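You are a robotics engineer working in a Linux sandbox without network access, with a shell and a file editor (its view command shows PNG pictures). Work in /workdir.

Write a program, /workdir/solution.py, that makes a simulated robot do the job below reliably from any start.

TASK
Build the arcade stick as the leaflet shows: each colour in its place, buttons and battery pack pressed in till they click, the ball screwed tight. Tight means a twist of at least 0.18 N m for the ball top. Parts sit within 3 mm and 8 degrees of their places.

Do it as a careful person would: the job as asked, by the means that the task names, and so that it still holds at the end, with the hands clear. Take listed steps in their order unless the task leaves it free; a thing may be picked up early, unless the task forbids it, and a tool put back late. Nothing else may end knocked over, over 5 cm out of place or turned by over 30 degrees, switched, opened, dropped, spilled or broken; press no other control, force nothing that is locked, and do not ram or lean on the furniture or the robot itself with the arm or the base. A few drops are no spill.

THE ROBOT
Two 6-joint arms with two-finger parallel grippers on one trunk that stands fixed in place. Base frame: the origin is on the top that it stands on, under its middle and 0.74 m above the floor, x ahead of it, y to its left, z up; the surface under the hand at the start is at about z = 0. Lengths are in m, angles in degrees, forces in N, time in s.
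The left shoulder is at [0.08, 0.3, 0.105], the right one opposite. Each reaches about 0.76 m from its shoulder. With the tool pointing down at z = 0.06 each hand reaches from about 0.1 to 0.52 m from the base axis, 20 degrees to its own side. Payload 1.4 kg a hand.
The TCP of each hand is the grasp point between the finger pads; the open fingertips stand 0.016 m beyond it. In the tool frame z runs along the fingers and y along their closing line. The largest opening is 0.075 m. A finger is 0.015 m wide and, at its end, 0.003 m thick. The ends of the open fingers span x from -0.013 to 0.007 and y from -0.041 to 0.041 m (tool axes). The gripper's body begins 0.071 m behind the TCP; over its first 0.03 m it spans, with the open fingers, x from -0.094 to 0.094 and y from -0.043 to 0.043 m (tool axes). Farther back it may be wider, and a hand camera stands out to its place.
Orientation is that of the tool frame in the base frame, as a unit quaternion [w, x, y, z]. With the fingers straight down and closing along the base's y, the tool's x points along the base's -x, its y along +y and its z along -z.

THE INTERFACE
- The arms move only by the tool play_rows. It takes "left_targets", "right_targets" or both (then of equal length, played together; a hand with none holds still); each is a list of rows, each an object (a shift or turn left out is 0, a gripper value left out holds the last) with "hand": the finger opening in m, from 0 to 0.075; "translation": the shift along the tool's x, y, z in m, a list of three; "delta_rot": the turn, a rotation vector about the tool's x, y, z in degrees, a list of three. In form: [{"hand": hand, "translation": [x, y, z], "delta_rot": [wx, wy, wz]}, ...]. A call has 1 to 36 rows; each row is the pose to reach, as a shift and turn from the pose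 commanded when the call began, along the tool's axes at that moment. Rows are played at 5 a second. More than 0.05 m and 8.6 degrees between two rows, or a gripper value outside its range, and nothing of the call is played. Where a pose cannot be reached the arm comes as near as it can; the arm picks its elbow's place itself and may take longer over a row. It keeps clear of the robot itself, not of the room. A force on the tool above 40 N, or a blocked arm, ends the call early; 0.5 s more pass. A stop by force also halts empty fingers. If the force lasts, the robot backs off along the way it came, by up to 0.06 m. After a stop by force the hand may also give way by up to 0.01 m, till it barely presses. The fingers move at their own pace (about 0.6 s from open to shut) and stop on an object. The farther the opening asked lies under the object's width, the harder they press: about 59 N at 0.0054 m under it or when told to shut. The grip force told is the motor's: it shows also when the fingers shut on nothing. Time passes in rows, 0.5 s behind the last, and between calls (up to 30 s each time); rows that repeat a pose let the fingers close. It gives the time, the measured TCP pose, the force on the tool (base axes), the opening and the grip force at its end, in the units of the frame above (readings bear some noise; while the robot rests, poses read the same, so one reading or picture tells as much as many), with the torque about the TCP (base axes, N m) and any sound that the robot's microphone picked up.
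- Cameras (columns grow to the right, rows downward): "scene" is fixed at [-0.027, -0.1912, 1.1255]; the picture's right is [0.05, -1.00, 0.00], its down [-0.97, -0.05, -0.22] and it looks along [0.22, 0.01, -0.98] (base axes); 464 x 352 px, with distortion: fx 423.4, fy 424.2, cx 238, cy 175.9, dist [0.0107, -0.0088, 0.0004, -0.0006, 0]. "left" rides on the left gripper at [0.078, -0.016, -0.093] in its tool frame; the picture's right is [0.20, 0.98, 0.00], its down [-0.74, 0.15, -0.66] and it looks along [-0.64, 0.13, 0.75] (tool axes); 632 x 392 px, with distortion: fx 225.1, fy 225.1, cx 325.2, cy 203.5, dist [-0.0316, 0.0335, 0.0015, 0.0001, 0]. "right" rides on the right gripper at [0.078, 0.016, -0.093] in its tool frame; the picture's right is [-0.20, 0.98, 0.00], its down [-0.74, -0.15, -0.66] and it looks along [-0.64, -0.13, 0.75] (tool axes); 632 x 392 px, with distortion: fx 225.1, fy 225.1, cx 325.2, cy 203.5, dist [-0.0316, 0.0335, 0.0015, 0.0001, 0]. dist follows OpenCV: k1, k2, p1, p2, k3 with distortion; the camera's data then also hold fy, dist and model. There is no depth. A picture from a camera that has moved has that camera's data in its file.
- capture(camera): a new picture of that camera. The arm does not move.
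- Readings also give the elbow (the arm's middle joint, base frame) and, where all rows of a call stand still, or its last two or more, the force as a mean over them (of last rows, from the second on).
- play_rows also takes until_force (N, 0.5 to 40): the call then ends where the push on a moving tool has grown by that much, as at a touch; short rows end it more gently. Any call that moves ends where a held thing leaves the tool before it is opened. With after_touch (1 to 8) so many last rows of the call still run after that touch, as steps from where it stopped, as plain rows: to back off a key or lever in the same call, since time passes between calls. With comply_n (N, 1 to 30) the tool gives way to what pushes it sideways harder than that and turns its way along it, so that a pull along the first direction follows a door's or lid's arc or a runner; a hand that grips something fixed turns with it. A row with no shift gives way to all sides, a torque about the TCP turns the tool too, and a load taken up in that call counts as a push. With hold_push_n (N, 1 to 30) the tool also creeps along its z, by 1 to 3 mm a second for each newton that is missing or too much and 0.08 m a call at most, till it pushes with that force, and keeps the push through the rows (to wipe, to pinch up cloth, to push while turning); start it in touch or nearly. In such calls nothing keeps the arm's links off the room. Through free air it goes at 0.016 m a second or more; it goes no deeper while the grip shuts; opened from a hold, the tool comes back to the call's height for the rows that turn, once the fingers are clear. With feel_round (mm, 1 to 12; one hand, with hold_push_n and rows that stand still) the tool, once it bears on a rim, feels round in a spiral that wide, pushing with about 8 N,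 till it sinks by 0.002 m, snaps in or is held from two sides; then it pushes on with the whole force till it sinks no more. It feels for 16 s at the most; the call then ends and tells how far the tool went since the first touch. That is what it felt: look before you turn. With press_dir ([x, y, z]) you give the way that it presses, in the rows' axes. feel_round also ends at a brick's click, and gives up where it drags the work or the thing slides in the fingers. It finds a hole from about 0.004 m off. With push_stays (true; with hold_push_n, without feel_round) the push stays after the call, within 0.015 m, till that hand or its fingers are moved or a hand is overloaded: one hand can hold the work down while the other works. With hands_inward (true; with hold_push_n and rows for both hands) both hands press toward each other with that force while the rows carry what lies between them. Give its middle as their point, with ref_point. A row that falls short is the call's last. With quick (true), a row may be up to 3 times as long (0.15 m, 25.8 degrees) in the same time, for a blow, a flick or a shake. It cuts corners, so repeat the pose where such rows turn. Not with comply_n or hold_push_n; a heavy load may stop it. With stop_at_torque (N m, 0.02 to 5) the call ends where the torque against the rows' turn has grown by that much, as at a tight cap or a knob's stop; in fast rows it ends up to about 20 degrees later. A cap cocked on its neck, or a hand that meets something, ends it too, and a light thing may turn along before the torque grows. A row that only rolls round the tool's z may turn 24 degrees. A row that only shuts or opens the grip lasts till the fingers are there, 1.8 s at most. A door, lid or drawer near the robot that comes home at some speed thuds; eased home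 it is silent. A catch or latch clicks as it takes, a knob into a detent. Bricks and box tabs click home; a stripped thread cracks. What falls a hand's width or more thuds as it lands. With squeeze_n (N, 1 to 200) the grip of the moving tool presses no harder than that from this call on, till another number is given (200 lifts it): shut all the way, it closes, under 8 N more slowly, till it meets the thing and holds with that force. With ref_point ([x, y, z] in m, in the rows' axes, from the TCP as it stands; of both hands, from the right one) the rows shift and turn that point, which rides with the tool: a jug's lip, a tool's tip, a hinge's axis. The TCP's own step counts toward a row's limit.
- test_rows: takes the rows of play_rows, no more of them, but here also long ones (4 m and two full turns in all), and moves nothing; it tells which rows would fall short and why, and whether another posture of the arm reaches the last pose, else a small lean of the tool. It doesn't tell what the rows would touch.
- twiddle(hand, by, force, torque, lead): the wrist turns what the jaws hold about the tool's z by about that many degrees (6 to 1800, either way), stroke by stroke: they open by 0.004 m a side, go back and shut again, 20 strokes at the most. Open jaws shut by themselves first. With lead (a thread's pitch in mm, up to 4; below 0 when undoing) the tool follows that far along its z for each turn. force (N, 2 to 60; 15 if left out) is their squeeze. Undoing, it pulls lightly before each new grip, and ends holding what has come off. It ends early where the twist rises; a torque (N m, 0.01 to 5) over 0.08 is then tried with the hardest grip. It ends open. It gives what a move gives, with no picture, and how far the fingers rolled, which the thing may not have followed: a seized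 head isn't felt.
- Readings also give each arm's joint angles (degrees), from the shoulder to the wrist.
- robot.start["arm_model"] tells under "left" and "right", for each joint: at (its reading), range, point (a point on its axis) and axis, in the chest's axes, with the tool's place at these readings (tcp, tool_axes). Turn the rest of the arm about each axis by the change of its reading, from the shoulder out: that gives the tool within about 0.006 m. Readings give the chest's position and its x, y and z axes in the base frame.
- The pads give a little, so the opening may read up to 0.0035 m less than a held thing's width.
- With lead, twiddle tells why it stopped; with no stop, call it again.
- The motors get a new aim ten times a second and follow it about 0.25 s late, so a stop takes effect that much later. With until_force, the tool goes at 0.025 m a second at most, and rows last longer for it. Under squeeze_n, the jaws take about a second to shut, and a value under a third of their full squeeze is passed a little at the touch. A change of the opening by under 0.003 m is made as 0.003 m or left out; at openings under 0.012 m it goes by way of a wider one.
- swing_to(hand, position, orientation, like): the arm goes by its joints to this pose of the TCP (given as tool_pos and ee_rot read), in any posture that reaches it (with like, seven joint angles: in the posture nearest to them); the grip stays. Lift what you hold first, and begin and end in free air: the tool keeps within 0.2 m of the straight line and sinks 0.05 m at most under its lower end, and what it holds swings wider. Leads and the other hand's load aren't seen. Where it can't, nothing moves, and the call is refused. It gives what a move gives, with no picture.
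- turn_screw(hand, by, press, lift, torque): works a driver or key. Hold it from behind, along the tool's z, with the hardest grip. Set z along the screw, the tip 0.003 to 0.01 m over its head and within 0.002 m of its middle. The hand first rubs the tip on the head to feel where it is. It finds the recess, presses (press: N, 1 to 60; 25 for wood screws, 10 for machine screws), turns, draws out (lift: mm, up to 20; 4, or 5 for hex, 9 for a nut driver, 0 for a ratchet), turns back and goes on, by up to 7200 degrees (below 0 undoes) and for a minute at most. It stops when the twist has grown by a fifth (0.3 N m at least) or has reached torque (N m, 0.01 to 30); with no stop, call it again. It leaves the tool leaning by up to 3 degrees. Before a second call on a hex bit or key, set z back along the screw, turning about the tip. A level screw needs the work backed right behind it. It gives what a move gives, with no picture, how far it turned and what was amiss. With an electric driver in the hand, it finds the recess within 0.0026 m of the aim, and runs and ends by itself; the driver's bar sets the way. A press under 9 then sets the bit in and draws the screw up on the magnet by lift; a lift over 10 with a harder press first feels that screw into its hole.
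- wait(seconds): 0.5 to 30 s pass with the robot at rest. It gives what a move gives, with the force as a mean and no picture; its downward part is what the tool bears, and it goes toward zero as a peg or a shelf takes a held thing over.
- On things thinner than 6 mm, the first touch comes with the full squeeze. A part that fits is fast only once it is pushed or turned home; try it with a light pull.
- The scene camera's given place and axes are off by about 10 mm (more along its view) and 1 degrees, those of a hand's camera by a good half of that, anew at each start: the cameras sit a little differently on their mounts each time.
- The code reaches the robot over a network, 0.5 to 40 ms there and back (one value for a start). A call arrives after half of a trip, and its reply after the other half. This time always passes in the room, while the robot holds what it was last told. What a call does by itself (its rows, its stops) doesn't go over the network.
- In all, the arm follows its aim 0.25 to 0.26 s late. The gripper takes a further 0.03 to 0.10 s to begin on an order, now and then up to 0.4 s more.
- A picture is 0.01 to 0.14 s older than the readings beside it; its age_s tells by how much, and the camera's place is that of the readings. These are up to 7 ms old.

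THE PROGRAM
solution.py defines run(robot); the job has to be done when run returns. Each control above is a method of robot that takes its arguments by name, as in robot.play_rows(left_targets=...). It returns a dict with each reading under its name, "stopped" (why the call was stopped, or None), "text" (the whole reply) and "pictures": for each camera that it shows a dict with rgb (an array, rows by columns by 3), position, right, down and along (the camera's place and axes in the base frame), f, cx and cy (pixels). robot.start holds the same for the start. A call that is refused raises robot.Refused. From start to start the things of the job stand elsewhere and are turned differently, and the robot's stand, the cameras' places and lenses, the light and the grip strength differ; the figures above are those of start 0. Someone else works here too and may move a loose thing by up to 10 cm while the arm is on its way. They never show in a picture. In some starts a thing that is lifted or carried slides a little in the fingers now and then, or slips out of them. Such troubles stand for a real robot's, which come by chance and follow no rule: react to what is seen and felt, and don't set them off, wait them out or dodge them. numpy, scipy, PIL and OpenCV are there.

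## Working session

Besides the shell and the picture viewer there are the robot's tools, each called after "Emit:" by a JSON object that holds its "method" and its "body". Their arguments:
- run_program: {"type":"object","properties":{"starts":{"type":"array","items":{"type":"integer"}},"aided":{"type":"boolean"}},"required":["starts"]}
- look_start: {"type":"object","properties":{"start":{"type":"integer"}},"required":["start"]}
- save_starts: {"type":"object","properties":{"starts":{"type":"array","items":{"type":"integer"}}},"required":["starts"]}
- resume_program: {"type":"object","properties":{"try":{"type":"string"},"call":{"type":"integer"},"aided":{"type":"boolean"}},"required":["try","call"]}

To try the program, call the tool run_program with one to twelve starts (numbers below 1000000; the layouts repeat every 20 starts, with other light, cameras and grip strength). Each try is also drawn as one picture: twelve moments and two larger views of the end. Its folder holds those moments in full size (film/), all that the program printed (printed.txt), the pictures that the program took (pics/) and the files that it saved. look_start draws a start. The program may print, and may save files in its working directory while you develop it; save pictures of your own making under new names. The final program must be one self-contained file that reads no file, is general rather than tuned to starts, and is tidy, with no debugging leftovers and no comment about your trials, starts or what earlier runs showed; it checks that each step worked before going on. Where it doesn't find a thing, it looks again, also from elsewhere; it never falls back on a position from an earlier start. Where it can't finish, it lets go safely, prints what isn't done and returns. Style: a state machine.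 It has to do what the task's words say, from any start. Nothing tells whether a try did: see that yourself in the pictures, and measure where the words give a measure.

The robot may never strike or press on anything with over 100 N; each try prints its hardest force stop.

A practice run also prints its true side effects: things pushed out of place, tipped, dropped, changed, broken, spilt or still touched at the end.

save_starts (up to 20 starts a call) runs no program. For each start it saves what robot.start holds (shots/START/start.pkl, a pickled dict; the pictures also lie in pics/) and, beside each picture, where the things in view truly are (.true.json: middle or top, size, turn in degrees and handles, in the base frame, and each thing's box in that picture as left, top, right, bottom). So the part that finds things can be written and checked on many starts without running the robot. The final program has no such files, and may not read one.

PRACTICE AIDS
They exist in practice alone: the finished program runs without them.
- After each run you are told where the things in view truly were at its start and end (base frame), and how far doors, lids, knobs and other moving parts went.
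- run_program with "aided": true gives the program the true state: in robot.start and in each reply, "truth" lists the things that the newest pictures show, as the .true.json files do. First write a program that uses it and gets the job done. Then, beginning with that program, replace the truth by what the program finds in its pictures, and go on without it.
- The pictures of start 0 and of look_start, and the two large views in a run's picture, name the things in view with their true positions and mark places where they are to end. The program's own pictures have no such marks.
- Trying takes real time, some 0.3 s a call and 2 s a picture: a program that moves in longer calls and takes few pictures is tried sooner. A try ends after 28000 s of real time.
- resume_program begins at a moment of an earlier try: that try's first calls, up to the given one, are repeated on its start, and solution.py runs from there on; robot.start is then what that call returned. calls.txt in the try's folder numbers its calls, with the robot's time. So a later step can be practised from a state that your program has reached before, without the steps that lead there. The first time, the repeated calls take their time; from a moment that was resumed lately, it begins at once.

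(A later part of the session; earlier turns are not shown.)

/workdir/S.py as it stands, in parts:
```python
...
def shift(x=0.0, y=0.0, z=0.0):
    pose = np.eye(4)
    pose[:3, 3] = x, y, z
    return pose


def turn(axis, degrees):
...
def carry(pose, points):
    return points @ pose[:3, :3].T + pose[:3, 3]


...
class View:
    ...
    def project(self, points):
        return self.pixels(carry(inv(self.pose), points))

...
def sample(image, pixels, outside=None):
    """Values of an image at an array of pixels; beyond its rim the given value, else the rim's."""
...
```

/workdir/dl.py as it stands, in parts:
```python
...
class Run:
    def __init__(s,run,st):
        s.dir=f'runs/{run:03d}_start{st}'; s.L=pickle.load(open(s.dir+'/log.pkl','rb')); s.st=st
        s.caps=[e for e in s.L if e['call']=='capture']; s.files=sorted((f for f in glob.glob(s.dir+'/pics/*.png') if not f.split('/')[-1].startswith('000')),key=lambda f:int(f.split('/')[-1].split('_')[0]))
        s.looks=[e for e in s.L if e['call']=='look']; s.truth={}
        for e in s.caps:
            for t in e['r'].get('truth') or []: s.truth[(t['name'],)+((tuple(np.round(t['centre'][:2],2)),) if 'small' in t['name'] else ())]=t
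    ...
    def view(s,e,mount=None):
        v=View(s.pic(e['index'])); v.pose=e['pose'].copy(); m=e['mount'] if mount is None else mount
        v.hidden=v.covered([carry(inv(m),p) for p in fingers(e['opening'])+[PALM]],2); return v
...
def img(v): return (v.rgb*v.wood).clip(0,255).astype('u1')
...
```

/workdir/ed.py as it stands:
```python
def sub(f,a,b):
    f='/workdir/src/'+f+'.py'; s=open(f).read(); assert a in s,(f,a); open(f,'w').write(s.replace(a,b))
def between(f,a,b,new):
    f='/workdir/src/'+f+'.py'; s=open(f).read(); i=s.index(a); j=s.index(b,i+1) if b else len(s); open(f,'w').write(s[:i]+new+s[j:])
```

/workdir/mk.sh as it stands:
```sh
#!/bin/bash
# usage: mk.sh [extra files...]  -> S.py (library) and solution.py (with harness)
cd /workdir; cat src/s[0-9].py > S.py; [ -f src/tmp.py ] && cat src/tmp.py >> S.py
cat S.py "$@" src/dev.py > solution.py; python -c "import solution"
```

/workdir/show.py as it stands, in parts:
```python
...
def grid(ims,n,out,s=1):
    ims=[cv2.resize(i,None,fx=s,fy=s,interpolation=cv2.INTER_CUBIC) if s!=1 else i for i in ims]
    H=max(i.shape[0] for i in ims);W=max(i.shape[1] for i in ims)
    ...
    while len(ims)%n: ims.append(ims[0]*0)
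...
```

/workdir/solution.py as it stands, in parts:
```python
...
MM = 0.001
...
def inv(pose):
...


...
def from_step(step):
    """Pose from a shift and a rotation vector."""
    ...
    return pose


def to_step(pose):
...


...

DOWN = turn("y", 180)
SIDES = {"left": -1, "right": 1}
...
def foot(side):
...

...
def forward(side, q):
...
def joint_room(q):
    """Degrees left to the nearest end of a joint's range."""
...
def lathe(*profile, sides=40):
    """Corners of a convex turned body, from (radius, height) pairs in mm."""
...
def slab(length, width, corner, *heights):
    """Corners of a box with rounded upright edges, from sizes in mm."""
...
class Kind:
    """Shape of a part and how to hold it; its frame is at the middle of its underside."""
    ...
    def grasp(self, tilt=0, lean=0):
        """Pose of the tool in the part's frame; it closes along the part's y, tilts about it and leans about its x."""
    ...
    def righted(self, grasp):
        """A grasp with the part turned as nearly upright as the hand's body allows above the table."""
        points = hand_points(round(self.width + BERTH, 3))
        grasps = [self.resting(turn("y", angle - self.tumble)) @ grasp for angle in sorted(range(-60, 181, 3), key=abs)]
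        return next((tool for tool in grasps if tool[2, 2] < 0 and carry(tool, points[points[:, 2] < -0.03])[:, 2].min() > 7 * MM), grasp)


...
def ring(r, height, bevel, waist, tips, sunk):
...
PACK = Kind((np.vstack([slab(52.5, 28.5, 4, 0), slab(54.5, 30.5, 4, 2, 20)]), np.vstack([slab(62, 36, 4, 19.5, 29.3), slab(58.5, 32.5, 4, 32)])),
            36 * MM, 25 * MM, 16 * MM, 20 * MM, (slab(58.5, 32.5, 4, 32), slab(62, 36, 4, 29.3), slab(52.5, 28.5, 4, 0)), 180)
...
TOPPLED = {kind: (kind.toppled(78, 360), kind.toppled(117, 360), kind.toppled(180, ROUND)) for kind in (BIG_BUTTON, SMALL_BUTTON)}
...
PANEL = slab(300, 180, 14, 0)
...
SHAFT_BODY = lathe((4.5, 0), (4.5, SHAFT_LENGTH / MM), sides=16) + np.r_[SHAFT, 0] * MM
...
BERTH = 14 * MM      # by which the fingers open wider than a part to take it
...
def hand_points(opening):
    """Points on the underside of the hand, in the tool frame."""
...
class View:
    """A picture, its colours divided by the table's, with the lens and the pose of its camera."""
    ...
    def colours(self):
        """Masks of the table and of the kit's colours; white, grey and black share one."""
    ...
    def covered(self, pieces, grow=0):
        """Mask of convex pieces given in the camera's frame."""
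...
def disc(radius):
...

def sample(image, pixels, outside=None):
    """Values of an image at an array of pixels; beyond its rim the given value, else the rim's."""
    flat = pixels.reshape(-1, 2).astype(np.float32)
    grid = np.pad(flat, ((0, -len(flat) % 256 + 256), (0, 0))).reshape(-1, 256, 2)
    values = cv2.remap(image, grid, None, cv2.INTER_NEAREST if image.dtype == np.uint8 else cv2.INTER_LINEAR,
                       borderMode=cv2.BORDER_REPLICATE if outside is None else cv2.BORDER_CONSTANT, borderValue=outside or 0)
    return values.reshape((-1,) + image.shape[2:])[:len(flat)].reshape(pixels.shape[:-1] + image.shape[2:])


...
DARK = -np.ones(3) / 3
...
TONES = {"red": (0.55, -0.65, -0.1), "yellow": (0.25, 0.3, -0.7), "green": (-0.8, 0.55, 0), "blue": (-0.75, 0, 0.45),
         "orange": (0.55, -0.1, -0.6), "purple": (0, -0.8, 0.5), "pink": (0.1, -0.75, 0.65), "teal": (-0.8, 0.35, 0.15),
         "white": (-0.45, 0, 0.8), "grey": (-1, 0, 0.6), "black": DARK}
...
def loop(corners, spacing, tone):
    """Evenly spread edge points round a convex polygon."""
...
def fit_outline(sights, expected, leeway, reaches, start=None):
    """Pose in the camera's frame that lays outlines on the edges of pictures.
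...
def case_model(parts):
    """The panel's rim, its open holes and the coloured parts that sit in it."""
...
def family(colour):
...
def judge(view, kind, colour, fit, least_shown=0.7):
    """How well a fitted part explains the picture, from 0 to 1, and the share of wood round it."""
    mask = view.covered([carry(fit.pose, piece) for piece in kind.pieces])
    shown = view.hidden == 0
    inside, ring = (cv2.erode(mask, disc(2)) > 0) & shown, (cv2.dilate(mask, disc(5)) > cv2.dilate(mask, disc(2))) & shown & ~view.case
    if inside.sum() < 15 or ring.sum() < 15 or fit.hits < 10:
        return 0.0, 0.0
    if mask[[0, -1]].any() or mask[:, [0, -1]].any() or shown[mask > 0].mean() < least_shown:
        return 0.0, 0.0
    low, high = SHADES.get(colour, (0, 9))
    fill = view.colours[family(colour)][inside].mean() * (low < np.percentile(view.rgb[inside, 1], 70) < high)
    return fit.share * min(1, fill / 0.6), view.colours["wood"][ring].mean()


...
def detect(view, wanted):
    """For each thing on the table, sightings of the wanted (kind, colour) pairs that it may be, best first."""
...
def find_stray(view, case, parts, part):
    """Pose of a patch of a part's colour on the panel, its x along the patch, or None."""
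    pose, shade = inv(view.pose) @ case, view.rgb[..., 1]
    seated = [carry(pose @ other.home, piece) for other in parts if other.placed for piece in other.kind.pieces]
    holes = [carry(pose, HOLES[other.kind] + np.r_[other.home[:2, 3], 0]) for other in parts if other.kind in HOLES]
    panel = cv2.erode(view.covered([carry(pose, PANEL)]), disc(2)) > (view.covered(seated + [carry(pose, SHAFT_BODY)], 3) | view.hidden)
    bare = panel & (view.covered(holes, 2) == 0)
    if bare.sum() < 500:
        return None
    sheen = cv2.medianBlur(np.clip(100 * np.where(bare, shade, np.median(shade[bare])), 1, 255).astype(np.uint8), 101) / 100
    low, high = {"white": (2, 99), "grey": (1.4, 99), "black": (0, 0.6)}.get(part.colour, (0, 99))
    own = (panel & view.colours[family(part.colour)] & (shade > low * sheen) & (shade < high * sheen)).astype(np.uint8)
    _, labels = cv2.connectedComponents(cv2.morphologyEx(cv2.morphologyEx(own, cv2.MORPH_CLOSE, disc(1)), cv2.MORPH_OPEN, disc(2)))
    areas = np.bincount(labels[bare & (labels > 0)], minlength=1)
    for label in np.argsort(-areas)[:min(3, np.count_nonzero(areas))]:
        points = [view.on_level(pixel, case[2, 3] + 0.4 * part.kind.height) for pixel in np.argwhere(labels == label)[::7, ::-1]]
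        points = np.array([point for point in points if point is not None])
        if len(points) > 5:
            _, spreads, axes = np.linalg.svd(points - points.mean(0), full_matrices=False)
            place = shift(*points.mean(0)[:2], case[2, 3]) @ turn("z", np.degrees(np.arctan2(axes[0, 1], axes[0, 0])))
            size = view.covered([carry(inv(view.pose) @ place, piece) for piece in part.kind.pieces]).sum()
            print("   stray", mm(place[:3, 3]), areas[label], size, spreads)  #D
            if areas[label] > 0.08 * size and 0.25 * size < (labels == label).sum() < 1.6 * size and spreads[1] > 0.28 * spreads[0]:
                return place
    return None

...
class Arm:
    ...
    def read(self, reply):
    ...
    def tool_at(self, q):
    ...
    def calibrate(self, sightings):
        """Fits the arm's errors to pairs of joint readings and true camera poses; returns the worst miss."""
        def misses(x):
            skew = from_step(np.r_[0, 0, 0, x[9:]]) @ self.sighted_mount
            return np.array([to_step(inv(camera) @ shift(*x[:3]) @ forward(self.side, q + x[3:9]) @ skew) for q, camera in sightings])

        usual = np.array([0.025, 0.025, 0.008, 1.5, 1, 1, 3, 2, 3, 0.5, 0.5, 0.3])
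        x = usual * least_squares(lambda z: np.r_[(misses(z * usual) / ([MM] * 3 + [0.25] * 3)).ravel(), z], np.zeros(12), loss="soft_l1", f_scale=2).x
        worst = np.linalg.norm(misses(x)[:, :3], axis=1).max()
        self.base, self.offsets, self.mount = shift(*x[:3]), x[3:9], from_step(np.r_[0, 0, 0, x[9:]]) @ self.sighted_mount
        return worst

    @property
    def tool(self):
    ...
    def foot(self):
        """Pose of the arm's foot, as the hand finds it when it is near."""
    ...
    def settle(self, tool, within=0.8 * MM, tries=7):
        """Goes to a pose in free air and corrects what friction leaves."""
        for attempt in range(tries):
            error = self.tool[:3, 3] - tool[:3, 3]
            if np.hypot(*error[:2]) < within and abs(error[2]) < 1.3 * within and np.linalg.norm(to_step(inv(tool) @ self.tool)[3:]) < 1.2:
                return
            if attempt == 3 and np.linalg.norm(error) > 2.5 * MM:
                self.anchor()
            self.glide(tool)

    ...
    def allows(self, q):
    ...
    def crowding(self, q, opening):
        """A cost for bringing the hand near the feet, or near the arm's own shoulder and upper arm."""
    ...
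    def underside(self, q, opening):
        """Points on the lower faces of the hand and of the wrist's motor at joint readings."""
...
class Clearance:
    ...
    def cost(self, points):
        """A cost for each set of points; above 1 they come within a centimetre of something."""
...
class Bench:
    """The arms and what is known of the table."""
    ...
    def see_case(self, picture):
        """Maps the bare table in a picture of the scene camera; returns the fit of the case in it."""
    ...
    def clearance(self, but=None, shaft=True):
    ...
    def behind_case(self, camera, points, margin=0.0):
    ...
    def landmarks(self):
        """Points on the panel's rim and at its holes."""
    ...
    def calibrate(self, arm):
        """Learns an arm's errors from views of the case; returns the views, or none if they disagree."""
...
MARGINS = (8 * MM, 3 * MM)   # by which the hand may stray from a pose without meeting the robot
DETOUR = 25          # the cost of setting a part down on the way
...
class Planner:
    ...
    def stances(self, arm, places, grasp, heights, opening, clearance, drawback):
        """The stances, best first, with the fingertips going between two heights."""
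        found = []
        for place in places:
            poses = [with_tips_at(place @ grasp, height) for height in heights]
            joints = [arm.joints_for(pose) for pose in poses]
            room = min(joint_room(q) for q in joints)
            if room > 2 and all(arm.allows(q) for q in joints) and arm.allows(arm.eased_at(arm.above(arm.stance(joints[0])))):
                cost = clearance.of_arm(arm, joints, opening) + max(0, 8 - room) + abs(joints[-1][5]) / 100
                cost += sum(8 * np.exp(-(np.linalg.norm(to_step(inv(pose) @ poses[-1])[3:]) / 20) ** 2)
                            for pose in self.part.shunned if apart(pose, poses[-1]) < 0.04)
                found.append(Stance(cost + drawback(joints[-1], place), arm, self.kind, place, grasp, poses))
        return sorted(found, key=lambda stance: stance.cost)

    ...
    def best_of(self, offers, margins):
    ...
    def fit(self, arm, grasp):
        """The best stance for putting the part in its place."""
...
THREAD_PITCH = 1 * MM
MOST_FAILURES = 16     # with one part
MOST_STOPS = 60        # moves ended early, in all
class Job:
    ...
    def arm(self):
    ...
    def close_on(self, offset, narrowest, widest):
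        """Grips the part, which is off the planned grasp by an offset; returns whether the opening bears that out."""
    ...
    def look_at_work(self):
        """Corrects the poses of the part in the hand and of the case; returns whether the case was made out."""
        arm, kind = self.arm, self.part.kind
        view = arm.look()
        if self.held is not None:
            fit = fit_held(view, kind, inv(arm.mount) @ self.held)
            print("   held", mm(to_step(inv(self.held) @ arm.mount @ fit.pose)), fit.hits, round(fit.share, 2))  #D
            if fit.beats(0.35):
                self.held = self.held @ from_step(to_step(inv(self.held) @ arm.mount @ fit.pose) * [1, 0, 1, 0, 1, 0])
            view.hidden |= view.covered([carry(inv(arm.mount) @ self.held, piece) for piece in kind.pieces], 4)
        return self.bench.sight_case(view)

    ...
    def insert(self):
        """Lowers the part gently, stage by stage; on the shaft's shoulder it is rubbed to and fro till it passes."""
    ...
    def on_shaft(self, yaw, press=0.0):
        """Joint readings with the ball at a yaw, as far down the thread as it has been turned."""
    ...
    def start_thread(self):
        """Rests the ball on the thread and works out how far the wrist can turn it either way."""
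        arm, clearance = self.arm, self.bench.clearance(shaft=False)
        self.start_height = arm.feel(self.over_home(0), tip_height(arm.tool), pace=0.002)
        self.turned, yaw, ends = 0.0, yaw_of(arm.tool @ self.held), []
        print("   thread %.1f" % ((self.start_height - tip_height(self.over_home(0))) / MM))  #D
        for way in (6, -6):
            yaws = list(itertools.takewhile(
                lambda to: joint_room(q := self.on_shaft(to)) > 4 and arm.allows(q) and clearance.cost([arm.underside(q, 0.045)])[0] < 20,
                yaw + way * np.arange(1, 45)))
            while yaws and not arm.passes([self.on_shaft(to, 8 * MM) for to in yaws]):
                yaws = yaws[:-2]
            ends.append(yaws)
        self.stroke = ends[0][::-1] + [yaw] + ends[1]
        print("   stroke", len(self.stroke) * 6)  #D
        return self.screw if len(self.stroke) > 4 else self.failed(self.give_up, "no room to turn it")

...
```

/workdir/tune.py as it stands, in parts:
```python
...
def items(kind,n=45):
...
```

View /workdir/v/a.png

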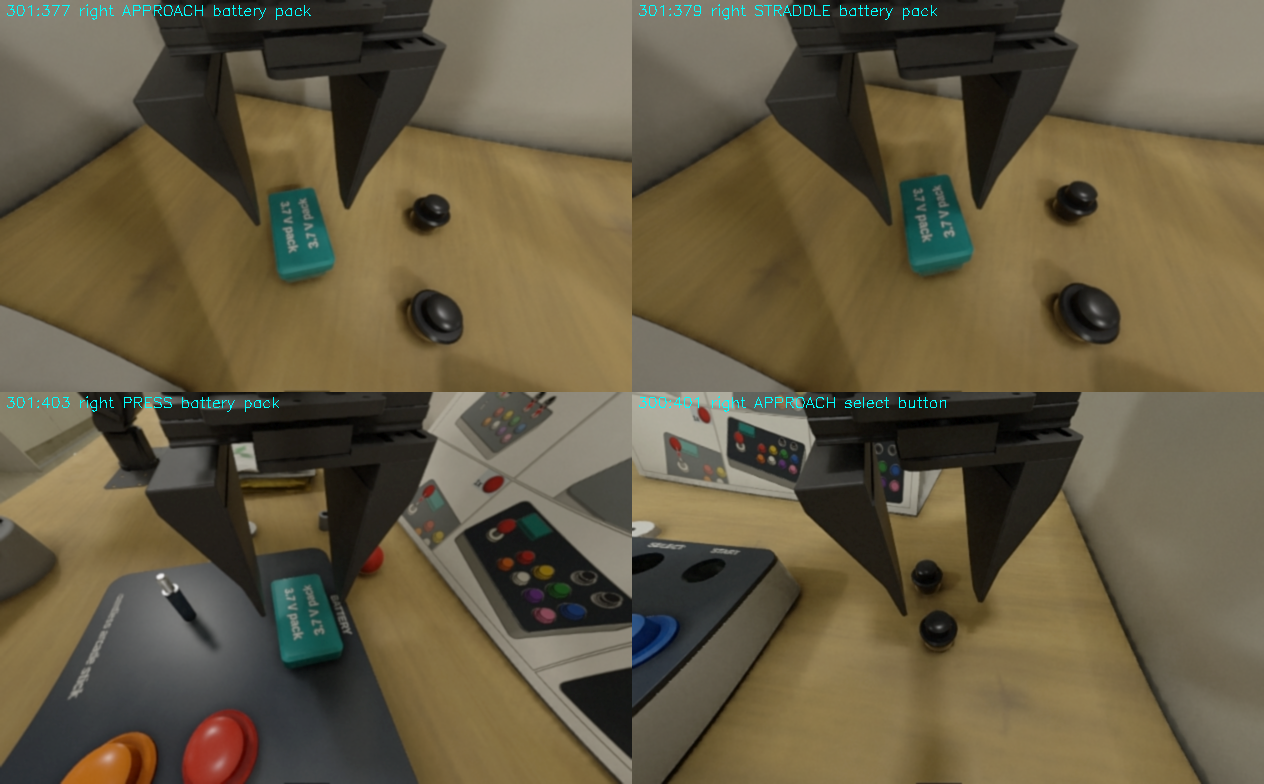

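View /workdir/v/b.png

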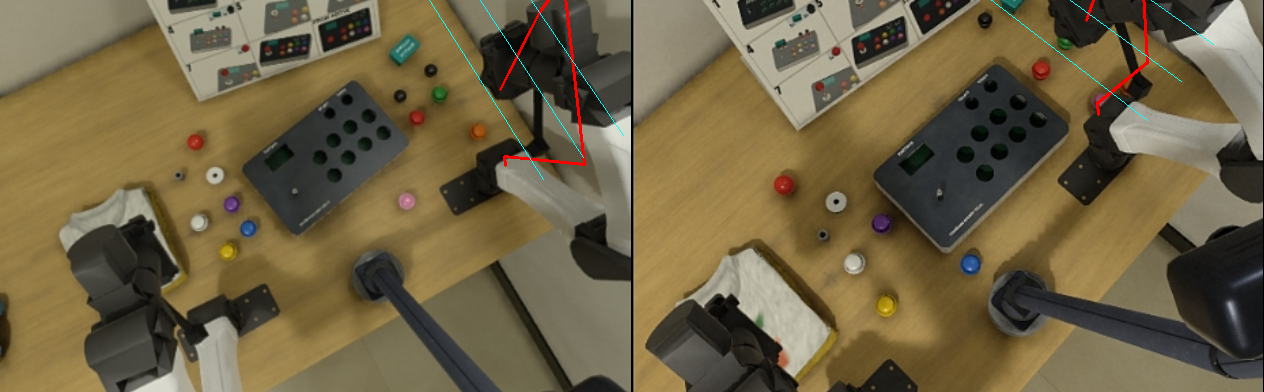

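```bash
cd /workdir && python - <<'EOF'
from dl import *
import os
ims={}
for d in sorted(glob.glob('runs/0[12]*_start*'),reverse=True):
    st=int(d.split('start')[-1]); run=int(d[5:8])
    if st%20 in ims or not os.path.exists(d+'/log.pkl'): continue
    try: r=Run(run,st)
    except Exception: continue
    L=[t for t in r.truth.values() if t['name']=='leaflet']
    if not L: continue
    L=L[0]; P=shift(*L['centre'][:2])@turn('z',L['yaw'])
    # sheet leans back: bottom edge at y=-d/2, top at +d/2
    d_,h=L['size'][1],L['size'][2]
    U,V=np.meshgrid(np.linspace(-.08,.21,420),np.linspace(.36,0,170))
    pts=carry(P,np.dstack([U,-d_/2+V*d_*.7,V*h]))
    best=(0,None)
    for e in r.looks[8:]:
        try:
            if not any(t['name']=='leaflet' for t in e['truth'] or []): continue
            v=r.view(e)
        except Exception: continue
        px=v.project(pts[::10,::10]); vis=(sample(v.hidden,px,1)==0)[:,20:].mean()
        s=vis**4*np.linalg.norm(px[0,-1]-px[-1,-1])*np.linalg.norm(px[8,-1]-px[8,20])
        if s>best[0]: best=(s,v)
    if best[1] is None: continue
    v=best[1]; im=((sample(img(v).astype('f4'),v.project(pts),0)/255.)**(1/1.4)*255).astype('u1'); cv2.putText(im,str(st%20),(5,20),0,.7,(0,255,255),2); ims[st%20]=im
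    if len(ims)==20: break
grid([ims[k] for k in sorted(ims)],3,'v/a.png'); print(sorted(ims))
EOF
```

```text
[0, 1, 2, 3, 4, 5, 6, 7, 8, 9, 10, 11, 12, 13, 14, 15, 16, 17, 18, 19]
```

View /workdir/v/a.png

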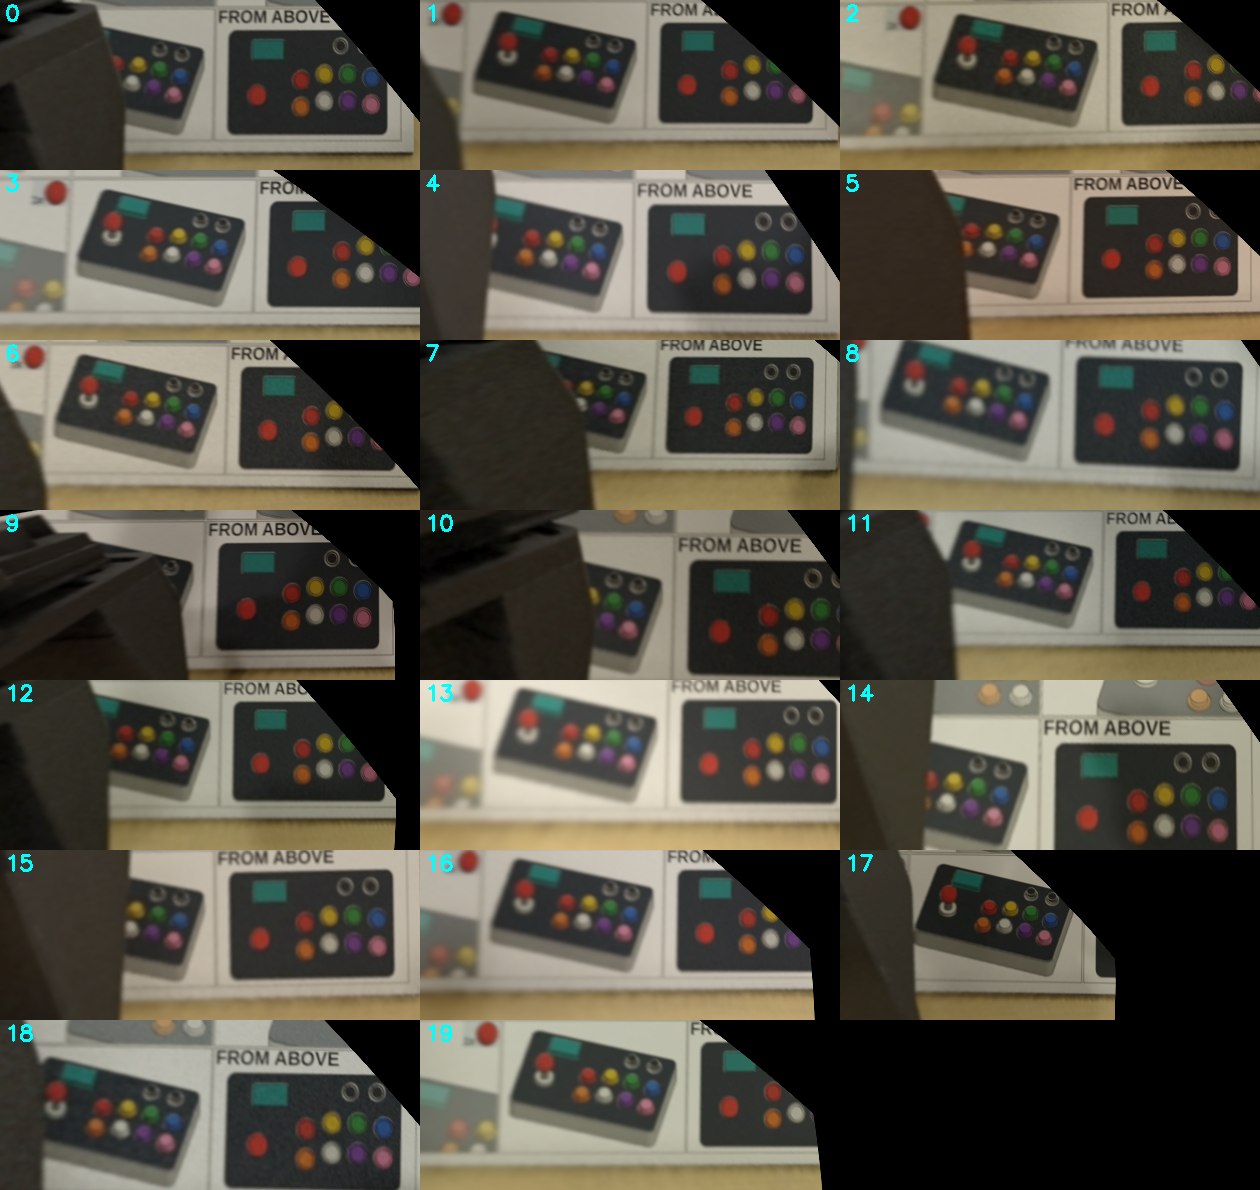

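```bash
cd /workdir && for d in runs/028_start*; do echo "== $d snaps $(grep -c snap $d/out.txt)"; grep -E "turned|tighten" $d/out.txt | cut -c1-170 | tail -2; grep -iE "crack|thud" $d/out.txt | cut -c1-200; done; grep -E "turned|tighten|stroke|thread" runs/028_start300/out.txt | cut -c1-170
```

```text
== runs/028_start300 snaps 11
   turned 2158 twist 0.07 z 82.1 [('arcad', [0.211, -0.312, 0.044], -89.0, 0), ('ball ', [0.188, -0.217, 0.091], -128.0, 0)]
   tighten 19.0 [0.21, 0.36, 0.33, 0.26, 0.21, 0.41, 0.53, 0.49] [('arcad', [0.211, -0.312, 0.044], -89.0, 0), ('ball ', [0.188, -0.217, 0.091], -146.0, 0)]
== runs/028_start301 snaps 11
   turned 2155 twist -0.06 z 76.5 [('arcad', [0.255, -0.221, 0.044], -89.0, 0), ('ball ', [0.232, -0.126, 0.091], -119.0, 0)]
   tighten 27.5 [0.12, 0.12, 0.15, 0.23, 0.35, 0.36, 0.35, 0.19, 0.31, 0.54, 0.64] [('arcad', [0.255, -0.221, 0.044], -89.0, 0), ('ball ', [0.232, -0.126, 0.091], -145.0,
== runs/028_start302 snaps 11
   turned 2168 twist 0.04 z 75.2 [('arcad', [0.283, -0.144, 0.044], -94.0, 0), ('ball ', [0.267, -0.047, 0.091], 103.0, 0)]
   tighten 18.8 [0.19, 0.33, 0.35, 0.27, 0.28, 0.36, 0.53, 0.57] [('arcad', [0.283, -0.144, 0.044], -94.0, 0), ('ball ', [0.267, -0.047, 0.091], 85.0, 0)]
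== runs/028_start303 snaps 11
   turned 2156 twist 0.02 z 77.7 [('arcad', [0.258, -0.023, 0.044], -85.0, 0), ('ball ', [0.227, 0.069, 0.091], -30.0, 0)]
   tighten 23.1 [0.21, 0.24, 0.21, 0.14, 0.27, 0.4, 0.44, 0.45, 0.39] [('arcad', [0.258, -0.023, 0.044], -85.0, 0), ('ball ', [0.227, 0.069, 0.091], -52.0, 0)]
== runs/028_start304 snaps 11
   turned 2161 twist -0.02 z 81.9 [('arcad', [0.228, -0.334, 0.044], -91.0, 0), ('ball ', [0.208, -0.239, 0.091], 150.0, 0)]
   tighten 21.8 [0.18, 0.26, 0.32, 0.28, 0.16, 0.21, 0.51, 0.58, 0.52] [('arcad', [0.228, -0.334, 0.044], -91.0, 0), ('ball ', [0.208, -0.239, 0.091], 133.0, 0)]
== runs/028_start305 snaps 11
   turned 2172 twist -0.01 z 79.0 [('arcad', [0.232, -0.313, 0.044], -87.0, 0), ('ball ', [0.205, -0.219, 0.091], -112.0, 0)]
   tighten 16.0 [0.29, 0.31, 0.17, 0.26, 0.46, 0.61, 0.64] [('arcad', [0.232, -0.313, 0.044], -87.0, 0), ('ball ', [0.205, -0.22, 0.091], -127.0, 0)]
== runs/028_start306 snaps 11
   turned 2162 twist -0.02 z 77.5 [('arcad', [0.251, -0.026, 0.044], -97.0, 0), ('ball ', [0.241, 0.071, 0.091], 164.0, 0)]
   tighten 23.5 [0.17, 0.24, 0.18, 0.14, 0.26, 0.48, 0.4, 0.43, 0.34] [('arcad', [0.251, -0.026, 0.044], -97.0, 0), ('ball ', [0.241, 0.071, 0.091], 142.0, 0)]
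== runs/028_start307 snaps 11
   turned 2179 twist 0.06 z 76.5 [('arcad', [0.263, -0.232, 0.044], -79.0, 0), ('ball ', [0.223, -0.143, 0.091], -179.0, 0)]
   tighten 9.9 [0.26, 0.41, 0.52, 0.53, 0.54] [('arcad', [0.263, -0.232, 0.044], -79.0, 0), ('ball ', [0.223, -0.143, 0.091], 174.0, 0)]
== runs/028_start308 snaps 11
   turned 2163 twist 0.06 z 80.2 [('arcad', [0.226, -0.338, 0.044], -92.0, 0), ('ball ', [0.208, -0.242, 0.091], -153.0, 0)]
   tighten 22.6 [0.19, 0.29, 0.3, 0.19, 0.23, 0.38, 0.42, 0.5, 0.44] [('arcad', [0.226, -0.338, 0.044], -92.0, 0), ('ball ', [0.208, -0.242, 0.091], -174.0, 0)]
== runs/028_start309 snaps 11
   turned 2154 twist -0.01 z 78.9 [('arcad', [0.21, -0.226, 0.044], -91.0, 0), ('ball ', [0.19, -0.13, 0.091], 121.0, 0)]
   tighten 23.4 [0.22, 0.25, 0.15, 0.15, 0.3, 0.43, 0.48, 0.43, 0.36] [('arcad', [0.21, -0.226, 0.044], -91.0, 0), ('ball ', [0.19, -0.13, 0.091], 98.0, 0)]
== runs/028_start310 snaps 11
   turned 2164 twist 0.05 z 79.1 [('arcad', [0.263, -0.042, 0.044], -87.0, 0), ('ball ', [0.236, 0.051, 0.091], -35.0, 0)]
   tighten 19.0 [0.19, 0.22, 0.27, 0.16, 0.22, 0.4, 0.55, 0.59] [('arcad', [0.263, -0.042, 0.044], -87.0, 0), ('ball ', [0.236, 0.051, 0.091], -53.0, 0)]
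== runs/028_start311 snaps 11
   turned 2166 twist -0.01 z 77.5 [('arcad', [0.256, -0.024, 0.044], -79.0, 0), ('ball ', [0.216, 0.065, 0.091], 169.0, 0)]
   tighten 15.7 [0.26, 0.37, 0.43, 0.27, 0.27, 0.43, 0.58] [('arcad', [0.256, -0.024, 0.044], -79.0, 0), ('ball ', [0.216, 0.065, 0.091], 154.0, 0)]
   thread -6.2
   stroke 258
   turned 102 twist 0.05 z 87.3 [('arcad', [0.211, -0.311, 0.044], -89.0, 0), ('ball ', [0.188, -0.217, 0.096], 132.0, 0)]
   turned 354 twist -0.01 z 87.3 [('arcad', [0.211, -0.311, 0.044], -89.0, 0), ('ball ', [0.188, -0.217, 0.096], -119.0, 0)]
   turned 606 twist 0.05 z 84.3 [('arcad', [0.211, -0.311, 0.044], -89.0, 0), ('ball ', [0.188, -0.217, 0.095], -14.0, 0)]
   turned 857 twist 0.03 z 85.3 [('arcad', [0.211, -0.311, 0.044], -89.0, 0), ('ball ', [0.188, -0.217, 0.094], 96.0, 0)]
   turned 860 twist 0.02 z 84.3 [('arcad', [0.211, -0.311, 0.044], -89.0, 0), ('ball ', [0.188, -0.217, 0.094], 92.0, 0)]
   tighten 13.5 [0.06, 0.1, 0.08, 0.07, 0.03] [('arcad', [0.211, -0.311, 0.044], -89.0, 0), ('ball ', [0.188, -0.217, 0.094], 79.0, 0)]
   turned 1109 twist 0.06 z 83.3 [('arcad', [0.211, -0.311, 0.044], -89.0, 0), ('ball ', [0.188, -0.217, 0.094], -157.0, 0)]
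   turned 1362 twist 0.03 z 83.9 [('arcad', [0.211, -0.311, 0.044], -89.0, 0), ('ball ', [0.188, -0.217, 0.093], -50.0, 0)]
   turned 1613 twist 0.06 z 83.4 [('arcad', [0.211, -0.312, 0.044], -89.0, 0), ('ball ', [0.188, -0.217, 0.092], 58.0, 0)]
   turned 1865 twist -0.03 z 82.6 [('arcad', [0.211, -0.312, 0.044], -89.0, 0), ('ball ', [0.188, -0.217, 0.092], 165.0, 0)]
   turned 2117 twist 0.01 z 81.2 [('arcad', [0.211, -0.312, 0.044], -89.0, 0), ('ball ', [0.188, -0.217, 0.091], -86.0, 0)]
   turned 2158 twist 0.07 z 82.1 [('arcad', [0.211, -0.312, 0.044], -89.0, 0), ('ball ', [0.188, -0.217, 0.091], -128.0, 0)]
   tighten 19.0 [0.21, 0.36, 0.33, 0.26, 0.21, 0.41, 0.53, 0.49] [('arcad', [0.211, -0.312, 0.044], -89.0, 0), ('ball ', [0.188, -0.217, 0.091], -146.0, 0)]
```

```bash
cd /workdir && cat > final.sh <<'EOF'
#!/bin/bash
cd /workdir; cat src/s[0-9].py | grep -v '#D$' > solution.py; python -c "import solution" && python unused.py
EOF
cat > unused.py <<'EOF'
import ast,collections,re
src=open('solution.py').read(); t=ast.parse(src)
loads=collections.Counter(); stores=collections.defaultdict(list)
for n in ast.walk(t):
    if isinstance(n,ast.Name): (loads.update([n.id]) if isinstance(n.ctx,ast.Load) else stores[n.id].append(n.lineno))
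    elif isinstance(n,ast.Attribute): (loads.update([n.attr]) if isinstance(n.ctx,ast.Load) else stores[n.attr].append(n.lineno))
    elif isinstance(n,(ast.FunctionDef,ast.ClassDef)): stores[n.name].append(n.lineno)
    elif isinstance(n,ast.alias): stores[n.asname or n.name].append(n.lineno)
print('never read:',{k:v for k,v in stores.items() if not loads[k]})
import builtins
glob=set(dir(builtins))|{n.name for n in t.body if isinstance(n,(ast.FunctionDef,ast.ClassDef))}|{x.id for n in t.body if not isinstance(n,(ast.FunctionDef,ast.ClassDef)) for x in ast.walk(n) if isinstance(x,ast.Name) and isinstance(x.ctx,ast.Store)}|{a.asname or a.name for n in t.body if isinstance(n,(ast.Import,ast.ImportFrom)) for a in n.names}
def funcs(b):
    for n in b:
        if isinstance(n,ast.FunctionDef): yield n
        elif isinstance(n,ast.ClassDef): yield from funcs(n.body)
for f in funcs(t.body):
    L={n.id for n in ast.walk(f) if isinstance(n,ast.Name) and isinstance(n.ctx,ast.Load)}
    S={n.id for n in ast.walk(f) if isinstance(n,ast.Name) and isinstance(n.ctx,ast.Store)}|{a.arg for a in ast.walk(f) if isinstance(a,ast.arg)}|{n.name for n in ast.walk(f) if isinstance(n,(ast.FunctionDef,ast.ExceptHandler)) and n is not f}
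    u=S-L-{'_','self',None}
    if u: print('unused local',f.name,u)
    if L-S-glob: print('UNDEFINED',f.name,L-S-glob)
print('lines',src.count('\n'),'longest',max(map(len,src.split('\n'))),'over 140:',sum(len(l)>140 for l in src.split('\n')),'over 120:',sum(len(l)>120 for l in src.split('\n')))
EOF
chmod +x final.sh; ./final.sh; grep -n "print(" solution.py; grep -n "truth\|open(" solution.py
```

```text
never read: {'__init__': [270, 357, 677, 854, 1124, 1183, 1210, 1462, 1599], '_': [636, 823, 972, 1004, 1675, 1930, 2060, 384, 384, 567, 755, 755, 1051, 1051, 1051, 1095, 1095, 1095, 1410, 1664, 1700, 1710, 829, 1063, 1556, 1369, 1508, 1583, 628, 757, 1581]}
unused local finger_model {'pose'}
UNDEFINED held {'held'}
lines 2111 longest 156 over 140: 7 over 120: 71
1619:        print("Not done: " + ", ".join(missing) if missing else "The arcade stick is built.")
1636:        print(f"{part.name}: {why}")
```

```bash
cd /workdir && awk 'length>132 {print FILENAME":"FNR": "$0}' src/s[0-9].py | grep -v '#D$'
```

```text
src/s2.py:83:         return next((tool for tool in grasps if tool[2, 2] < 0 and carry(tool, points[points[:, 2] < -0.03])[:, 2].min() > 7 * MM), grasp)
src/s2.py:90:     return Kind(pieces, 2 * r * MM, 17 * MM, 10 * MM, 14.8 * MM, (lathe((r - 4.7, 26)), lathe((r - 1.2, 18.8)), lathe((r - 4.4, 0))))
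src/s2.py:101: PACK = Kind((np.vstack([slab(52.5, 28.5, 4, 0), slab(54.5, 30.5, 4, 2, 20)]), np.vstack([slab(62, 36, 4, 19.5, 29.3), slab(58.5, 32.5, 4, 32)])),
src/s3.py:283:         bright = [silhouette(pose, piece, 5 * MM, np.array(TONES[colour])) for piece, colour in seated if colour not in ("black", "grey")]
src/s3.py:367:     inside, ring = (cv2.erode(mask, disc(2)) > 0) & shown, (cv2.dilate(mask, disc(5)) > cv2.dilate(mask, disc(2))) & shown & ~view.case
src/s3.py:398:     firm, slid, pivoted = ([x, 0.0005, z, 0.3, tilt, 0.3] for x, z, tilt in ((0.004, 0.0005, 0.5), (0.01, 0.005, 0.5), (0.01, 0.005, 8)))
src/s3.py:411:         mask = cv2.morphologyEx((own & (view.rgb[..., 1] > low) & (view.rgb[..., 1] < high)).astype(np.uint8), cv2.MORPH_CLOSE, disc(2))
src/s3.py:473:     panel = cv2.erode(view.covered([carry(pose, PANEL)]), disc(2)) > (view.covered(seated + [carry(pose, SHAFT_BODY)], 3) | view.hidden)
src/s4.py:49:             return np.array([to_step(inv(camera) @ shift(*x[:3]) @ forward(self.side, q + x[3:9]) @ skew) for q, camera in sightings])
src/s4.py:52:         x = usual * least_squares(lambda z: np.r_[(misses(z * usual) / ([MM] * 3 + [0.25] * 3)).ravel(), z], np.zeros(12), loss="soft_l1", f_scale=2).x
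src/s4.py:72:         return {self.name + "_targets": [dict(translation=step[:3].tolist(), delta_rot=step[3:].tolist(), **extra) for step in steps]}
src/s4.py:125:             if np.hypot(*error[:2]) < within and abs(error[2]) < 1.3 * within and np.linalg.norm(to_step(inv(tool) @ self.tool)[3:]) < 1.2:
src/s4.py:155:         points = [turn("z", bearing + angle) @ shift(radius * share) for angle in (0, 60, 120) for share in (0.5, 1, 1, 0.5, 0, -0.5, -1, -1, -0.5, 0)]
src/s4.py:234:         boxes += [(shoulder, (0, 0, 0), (0, 0, 0), 44), (shoulder, (0, 0, 130), (15, 15, 130), 15), (foot(-self.side), (0, 0, 0), (0, 0, 300), 65)]
src/s4.py:235:         gaps = [np.linalg.norm(np.maximum(np.abs(carry(inv(frame), middles) / MM - middle) - half, 0), axis=1) - rounding - radii / MM
src/s5.py:79:         total = sum(np.interp((-side * points[..., 1]).max(1) - breadth, (-0.03, -0.008, 0.003, 0.2), (0, 6, 60, 2500)) for side, breadth in self.walls)
src/s6.py:25:         fits = [fit_outline([(view, case_model(self.parts))], inv(view.pose) @ guess, [0.02, 0.02, 1e-4, 0.01, 0.01, 4], (8, 5, 3, 2)) for guess in guesses]
src/s6.py:117:         return carry(self.case, np.vstack([loop(PANEL, 0.02, DARK)[:, 0]] + [[np.r_[part.home[:2, 3], 0]] * 3 for part in self.parts]))
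src/s6.py:132:         novelty = [np.prod([min(1, 0.2 + np.abs(q - other) @ [1, 1, 0, 0, 0, 0.6] / 70) for other in arm.outlooks[-5:]]) for q in vantages]
src/s7.py:48:             return 10 * self.bench.behind_case(arm.tool_at(q) @ arm.mount, place[None, :3, 3] + [0, 0, self.kind.waist / 2], 0.01)[0]
src/s7.py:102:             if offers and min(offer[0] for offer in offers) < 0.3 * abs(tilt) + (DETOUR if lean else 3) and self.best_of(offers, MARGINS[:1]):
src/s7.py:111:                     offers += [(cost + DETOUR, picks, None)] + [(cost + fit.cost - self.least_cost, picks, fits) for fit in fits[:1]]
src/s8.py:201:         if not self.close_on(from_step(miss * [1, 0, 1, 0, 1, 0]), kind.width - 4 * MM, kind.width + (4 if kind.tumble else 1.5) * MM):
src/s8.py:398:                 lambda to: joint_room(q := self.on_shaft(to)) > 4 and arm.allows(q) and clearance.cost([arm.underside(q, 0.045)])[0] < 20,
```

```bash
cd /workdir && cp -r src src_028 && cat > /tmp/e.py <<'EOF'
import sys; sys.path.insert(0,'/workdir')
from ed import *
sub('s2','''        points = hand_points(round(self.width + BERTH, 3))
''','''        points = hand_points(round(self.width + BERTH, 3))
        body = points[points[:, 2] < -0.03]
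''')
sub('s2','carry(tool, points[points[:, 2] < -0.03])[:, 2]','carry(tool, body)[:, 2]')
sub('s2','''    return Kind(pieces, 2 * r * MM, 17 * MM, 10 * MM, 14.8 * MM, (lathe((r - 4.7, 26)), lathe((r - 1.2, 18.8)), lathe((r - 4.4, 0))))''',
'''    creases = lathe((r - 4.7, 26)), lathe((r - 1.2, 18.8)), lathe((r - 4.4, 0))
    return Kind(pieces, 2 * r * MM, 17 * MM, 10 * MM, 14.8 * MM, creases)''')
sub('s2','''20)]), np.vstack([slab(62, 36, 4, 19.5''','''20)]),
             np.vstack([slab(62, 36, 4, 19.5''')
sub('s3','''np.array(TONES[colour])) for piece, colour in seated if colour''','''np.array(TONES[colour]))
                  for piece, colour in seated if colour''')
sub('s3','''    inside, ring = (cv2.erode(mask, disc(2)) > 0) & shown, (cv2.dilate(mask, disc(5)) > cv2.dilate(mask, disc(2))) & shown & ~view.case
    if inside.sum() < 15 or ring.sum() < 15''','''    inside = (cv2.erode(mask, disc(2)) > 0) & shown
    around = (cv2.dilate(mask, disc(5)) > cv2.dilate(mask, disc(2))) & shown & ~view.case
    if inside.sum() < 15 or around.sum() < 15''')
sub('s3','view.colours["wood"][ring].mean()','view.colours["wood"][around].mean()')
sub('s3','''0.3, tilt, 0.3] for x, z, tilt in ((0.004''','''0.3, tilt, 0.3]
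                           for x, z, tilt in ((0.004''')
sub('s3','''        mask = cv2.morphologyEx((own & (view.rgb[..., 1] > low) & (view.rgb[..., 1] < high)).astype(np.uint8), cv2.MORPH_CLOSE, disc(2))
        _, _, stats, middles = cv2.connectedComponentsWithStats(cv2.morphologyEx(mask, cv2.MORPH_OPEN, disc(2)))
''','''        mask = own & (view.rgb[..., 1] > low) & (view.rgb[..., 1] < high)
        _, _, stats, middles = cv2.connectedComponentsWithStats(cleaned(mask, 2))
''')
sub('s3','''def sample(image, pixels''','''def cleaned(mask, gap):
    """A mask with its narrow gaps closed and its specks removed."""
    return cv2.morphologyEx(cv2.morphologyEx(mask.astype(np.uint8), cv2.MORPH_CLOSE, disc(gap)), cv2.MORPH_OPEN, disc(2))


def sample(image, pixels''')
sub('s3','''    panel = cv2.erode(view.covered([carry(pose, PANEL)]), disc(2)) > (view.covered(seated + [carry(pose, SHAFT_BODY)], 3) | view.hidden)
''','''    taken = view.covered(seated + [carry(pose, SHAFT_BODY)], 3) | view.hidden
    panel = cv2.erode(view.covered([carry(pose, PANEL)]), disc(2)) > taken
''')
sub('s3','''    own = (panel & view.colours[family(part.colour)] & (shade > low * sheen) & (shade < high * sheen)).astype(np.uint8)
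    _, labels = cv2.connectedComponents(cv2.morphologyEx(cv2.morphologyEx(own, cv2.MORPH_CLOSE, disc(1)), cv2.MORPH_OPEN, disc(2)))
''','''    own = panel & view.colours[family(part.colour)] & (shade > low * sheen) & (shade < high * sheen)
    _, labels = cv2.connectedComponents(cleaned(own, 1))
''')
between('s4','        def misses(x):','        worst = np.linalg','''        def misses(x):
            mount = from_step(np.r_[0, 0, 0, x[9:]]) @ self.sighted_mount
            return np.array([to_step(inv(camera) @ shift(*x[:3]) @ forward(self.side, q + x[3:9]) @ mount)
                             for q, camera in sightings])

        def residuals(scaled):
            return np.r_[(misses(scaled * usual) / ([MM] * 3 + [0.25] * 3)).ravel(), scaled]

        usual = np.array([0.025, 0.025, 0.008, 1.5, 1, 1, 3, 2, 3, 0.5, 0.5, 0.3])   # of the foot, the joints and the camera
        x = usual * least_squares(residuals, np.zeros(12), loss="soft_l1", f_scale=2).x
''')
sub('s4','''        return {self.name + "_targets": [dict(translation=step[:3].tolist(), delta_rot=step[3:].tolist(), **extra) for step in steps]}''',
'''        rows = [dict(translation=step[:3].tolist(), delta_rot=step[3:].tolist(), **extra) for step in steps]
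        return {self.name + "_targets": rows}''')
sub('s4','''            error = self.tool[:3, 3] - tool[:3, 3]
            if np.hypot(*error[:2]) < within and abs(error[2]) < 1.3 * within and np.linalg.norm(to_step(inv(tool) @ self.tool)[3:]) < 1.2:''',
'''            error = self.tool[:3, 3] - tool[:3, 3]
            if np.hypot(*error[:2]) < within and abs(error[2]) < 1.3 * within and angle_between(tool, self.tool) < 1.2:''')
sub('s1','''DOWN = turn("y", 180)''','''def angle_between(a, b):
    return np.linalg.norm(to_step(inv(a) @ b)[3:])


DOWN = turn("y", 180)''')
sub('s7','(np.linalg.norm(to_step(inv(pose) @ poses[-1])[3:]) / 20)','(angle_between(pose, poses[-1]) / 20)')
sub('s4','''        points = [turn("z", bearing + angle) @ shift(radius * share) for angle in (0, 60, 120) for share in (0.5, 1, 1, 0.5, 0, -0.5, -1, -1, -0.5, 0)]''',
'''        points = [turn("z", bearing + angle) @ shift(radius * share)
                  for angle in (0, 60, 120) for share in (0.5, 1, 1, 0.5, 0, -0.5, -1, -1, -0.5, 0)]''')
sub('s4','''(15, 15, 130), 15), (foot(-self.side)''','''(15, 15, 130), 15),
                  (foot(-self.side)''')
sub('s4','''        gaps = [np.linalg.norm(np.maximum(np.abs(carry(inv(frame), middles) / MM - middle) - half, 0), axis=1) - rounding - radii / MM
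                for frame, middle, half, rounding in boxes]
        return np.interp(np.min(gaps),''','''        gaps = [np.linalg.norm(np.maximum(np.abs(carry(inv(frame), middles) / MM - middle) - half, 0), axis=1) - rounding
                for frame, middle, half, rounding in boxes]
        return np.interp(np.min(gaps - radii / MM),''')
sub('s5','''(0, 6, 60, 2500)) for side, breadth in self.walls)''','''(0, 6, 60, 2500))
                    for side, breadth in self.walls)''')
sub('s6','''        fits = [fit_outline([(view, case_model(self.parts))], inv(view.pose) @ guess, [0.02, 0.02, 1e-4, 0.01, 0.01, 4], (8, 5, 3, 2)) for guess in guesses]
''','''        sights, leeway = [(view, case_model(self.parts))], [0.02, 0.02, 1e-4, 0.01, 0.01, 4]
        fits = [fit_outline(sights, inv(view.pose) @ guess, leeway, (8, 5, 3, 2)) for guess in guesses]
''')
sub('s6','''        return carry(self.case, np.vstack([loop(PANEL, 0.02, DARK)[:, 0]] + [[np.r_[part.home[:2, 3], 0]] * 3 for part in self.parts]))''',
'''        holes = [np.r_[part.home[:2, 3], 0] for part in self.parts]
        return carry(self.case, np.vstack([loop(PANEL, 0.02, DARK)[:, 0], np.repeat(holes, 3, 0)]))''')
sub('s6','''for other in arm.outlooks[-5:]]) for q in vantages]''','''for other in arm.outlooks[-5:]])
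                   for q in vantages]''')
sub('s7','''            return 10 * self.bench.behind_case(arm.tool_at(q) @ arm.mount, place[None, :3, 3] + [0, 0, self.kind.waist / 2], 0.01)[0]''',
'''            middle = place[None, :3, 3] + [0, 0, self.kind.waist / 2]
            return 10 * self.bench.behind_case(arm.tool_at(q) @ arm.mount, middle, 0.01)[0]''')
sub('s7','''            if offers and min(offer[0] for offer in offers) < 0.3 * abs(tilt) + (DETOUR if lean else 3) and self.best_of(offers, MARGINS[:1]):''',
'''            cheapest = min((offer[0] for offer in offers), default=np.inf)
            if cheapest < 0.3 * abs(tilt) + (DETOUR if lean else 3) and self.best_of(offers, MARGINS[:1]):''')
sub('s7','''                    offers += [(cost + DETOUR, picks, None)] + [(cost + fit.cost - self.least_cost, picks, fits) for fit in fits[:1]]''',
'''                    offers.append((cost + DETOUR, picks, None))
                    offers += [(cost + fit.cost - self.least_cost, picks, fits) for fit in fits[:1]]''')
sub('s8','''        if not self.close_on(from_step(miss * [1, 0, 1, 0, 1, 0]), kind.width - 4 * MM, kind.width + (4 if kind.tumble else 1.5) * MM):''',
'''        widest = kind.width + (4 if kind.tumble else 1.5) * MM
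        if not self.close_on(from_step(miss * UNGUIDED), kind.width - 4 * MM, widest):''')
sub('s8','@ fit.pose) * [1, 0, 1, 0, 1, 0])','@ fit.pose) * UNGUIDED)')
sub('s8','''MOST_FAILURES =''','''UNGUIDED = np.array([1, 0, 1, 0, 1, 0])   # the shifts and the turn of a part that the jaws don't fix
MOST_FAILURES =''')
sub('s8','''        for way in (6, -6):
            yaws = list(itertools.takewhile(
                lambda to: joint_room(q := self.on_shaft(to)) > 4 and arm.allows(q) and clearance.cost([arm.underside(q, 0.045)])[0] < 20,
                yaw + way * np.arange(1, 45)))
''','''
        def has_room(to):
            q = self.on_shaft(to)
            return joint_room(q) > 4 and arm.allows(q) and clearance.cost([arm.underside(q, 0.045)])[0] < 20

        for way in (6, -6):
            yaws = list(itertools.takewhile(has_room, yaw + way * np.arange(1, 45)))
''')
EOF
python /tmp/e.py && ./mk.sh && ./final.sh && python - <<'EOF'
import sys,importlib.util,numpy as np,pickle
def load(name,src):
    import types; m=types.ModuleType(name); sys.modules[name]=m; exec(src,m.__dict__); return m
import glob
old=load('old',''.join(open(f).read() for f in sorted(glob.glob('/workdir/src_028/s[0-9].py')))); new=load('new',open('/workdir/solution.py').read())
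class R: start=pickle.load(open('/workdir/shots/1/start.pkl','rb'))
for m in (old,new):
    m.mm=lambda x:x
    b=m.Bench(R); b.see_case(R.start['pictures']['scene']); a=b.arms[1]
    v=m.View(R.start['pictures']['right']); d=m.detect(v,{(p.kind,p.colour) for p in b.parts})
    print(b.case[:2,3],b.landmarks().sum(),a.crowding(m.READY+[0,30,0,0,0,0],.05),a.crowding(np.array([0,0,160,20,90,0.]),.05),sorted(round(x[0].score,4) for x in d),m.TOPPLED[m.PACK][0].righted(m.PACK.grasp()).sum(),a.calibrate([(a.q,a.tool@a.mount@m.shift(.003))]))
EOF
```

```text
never read: {'__init__': [277, 364, 690, 870, 1147, 1206, 1234, 1489, 1630], '_': [649, 839, 993, 1026, 1706, 1962, 2095, 391, 391, 579, 770, 770, 1073, 1073, 1073, 1118, 1118, 1118, 1437, 1695, 1731, 1741, 845, 1085, 1586, 1396, 1536, 1613, 641, 772, 1611]}
unused local finger_model {'pose'}
UNDEFINED held {'held'}
lines 2146 longest 132 over 140: 0 over 120: 49
overview [ 0.27139387 -0.2433781 ] -90.0 294 0.84
[ 0.27139387 -0.2433781 ] 5.823597001040356 0.0 749.4335436480818 [np.float64(0.5168), np.float64(0.5396), np.float64(0.659)] 0.6880459108959391 4.255632033880343e-06
[ 0.27139387 -0.2433781 ] 5.823597001040356 0.0 749.4335436480818 [np.float64(0.5168), np.float64(0.5396), np.float64(0.659)] 0.6880459108959391 4.255632033880343e-06
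```

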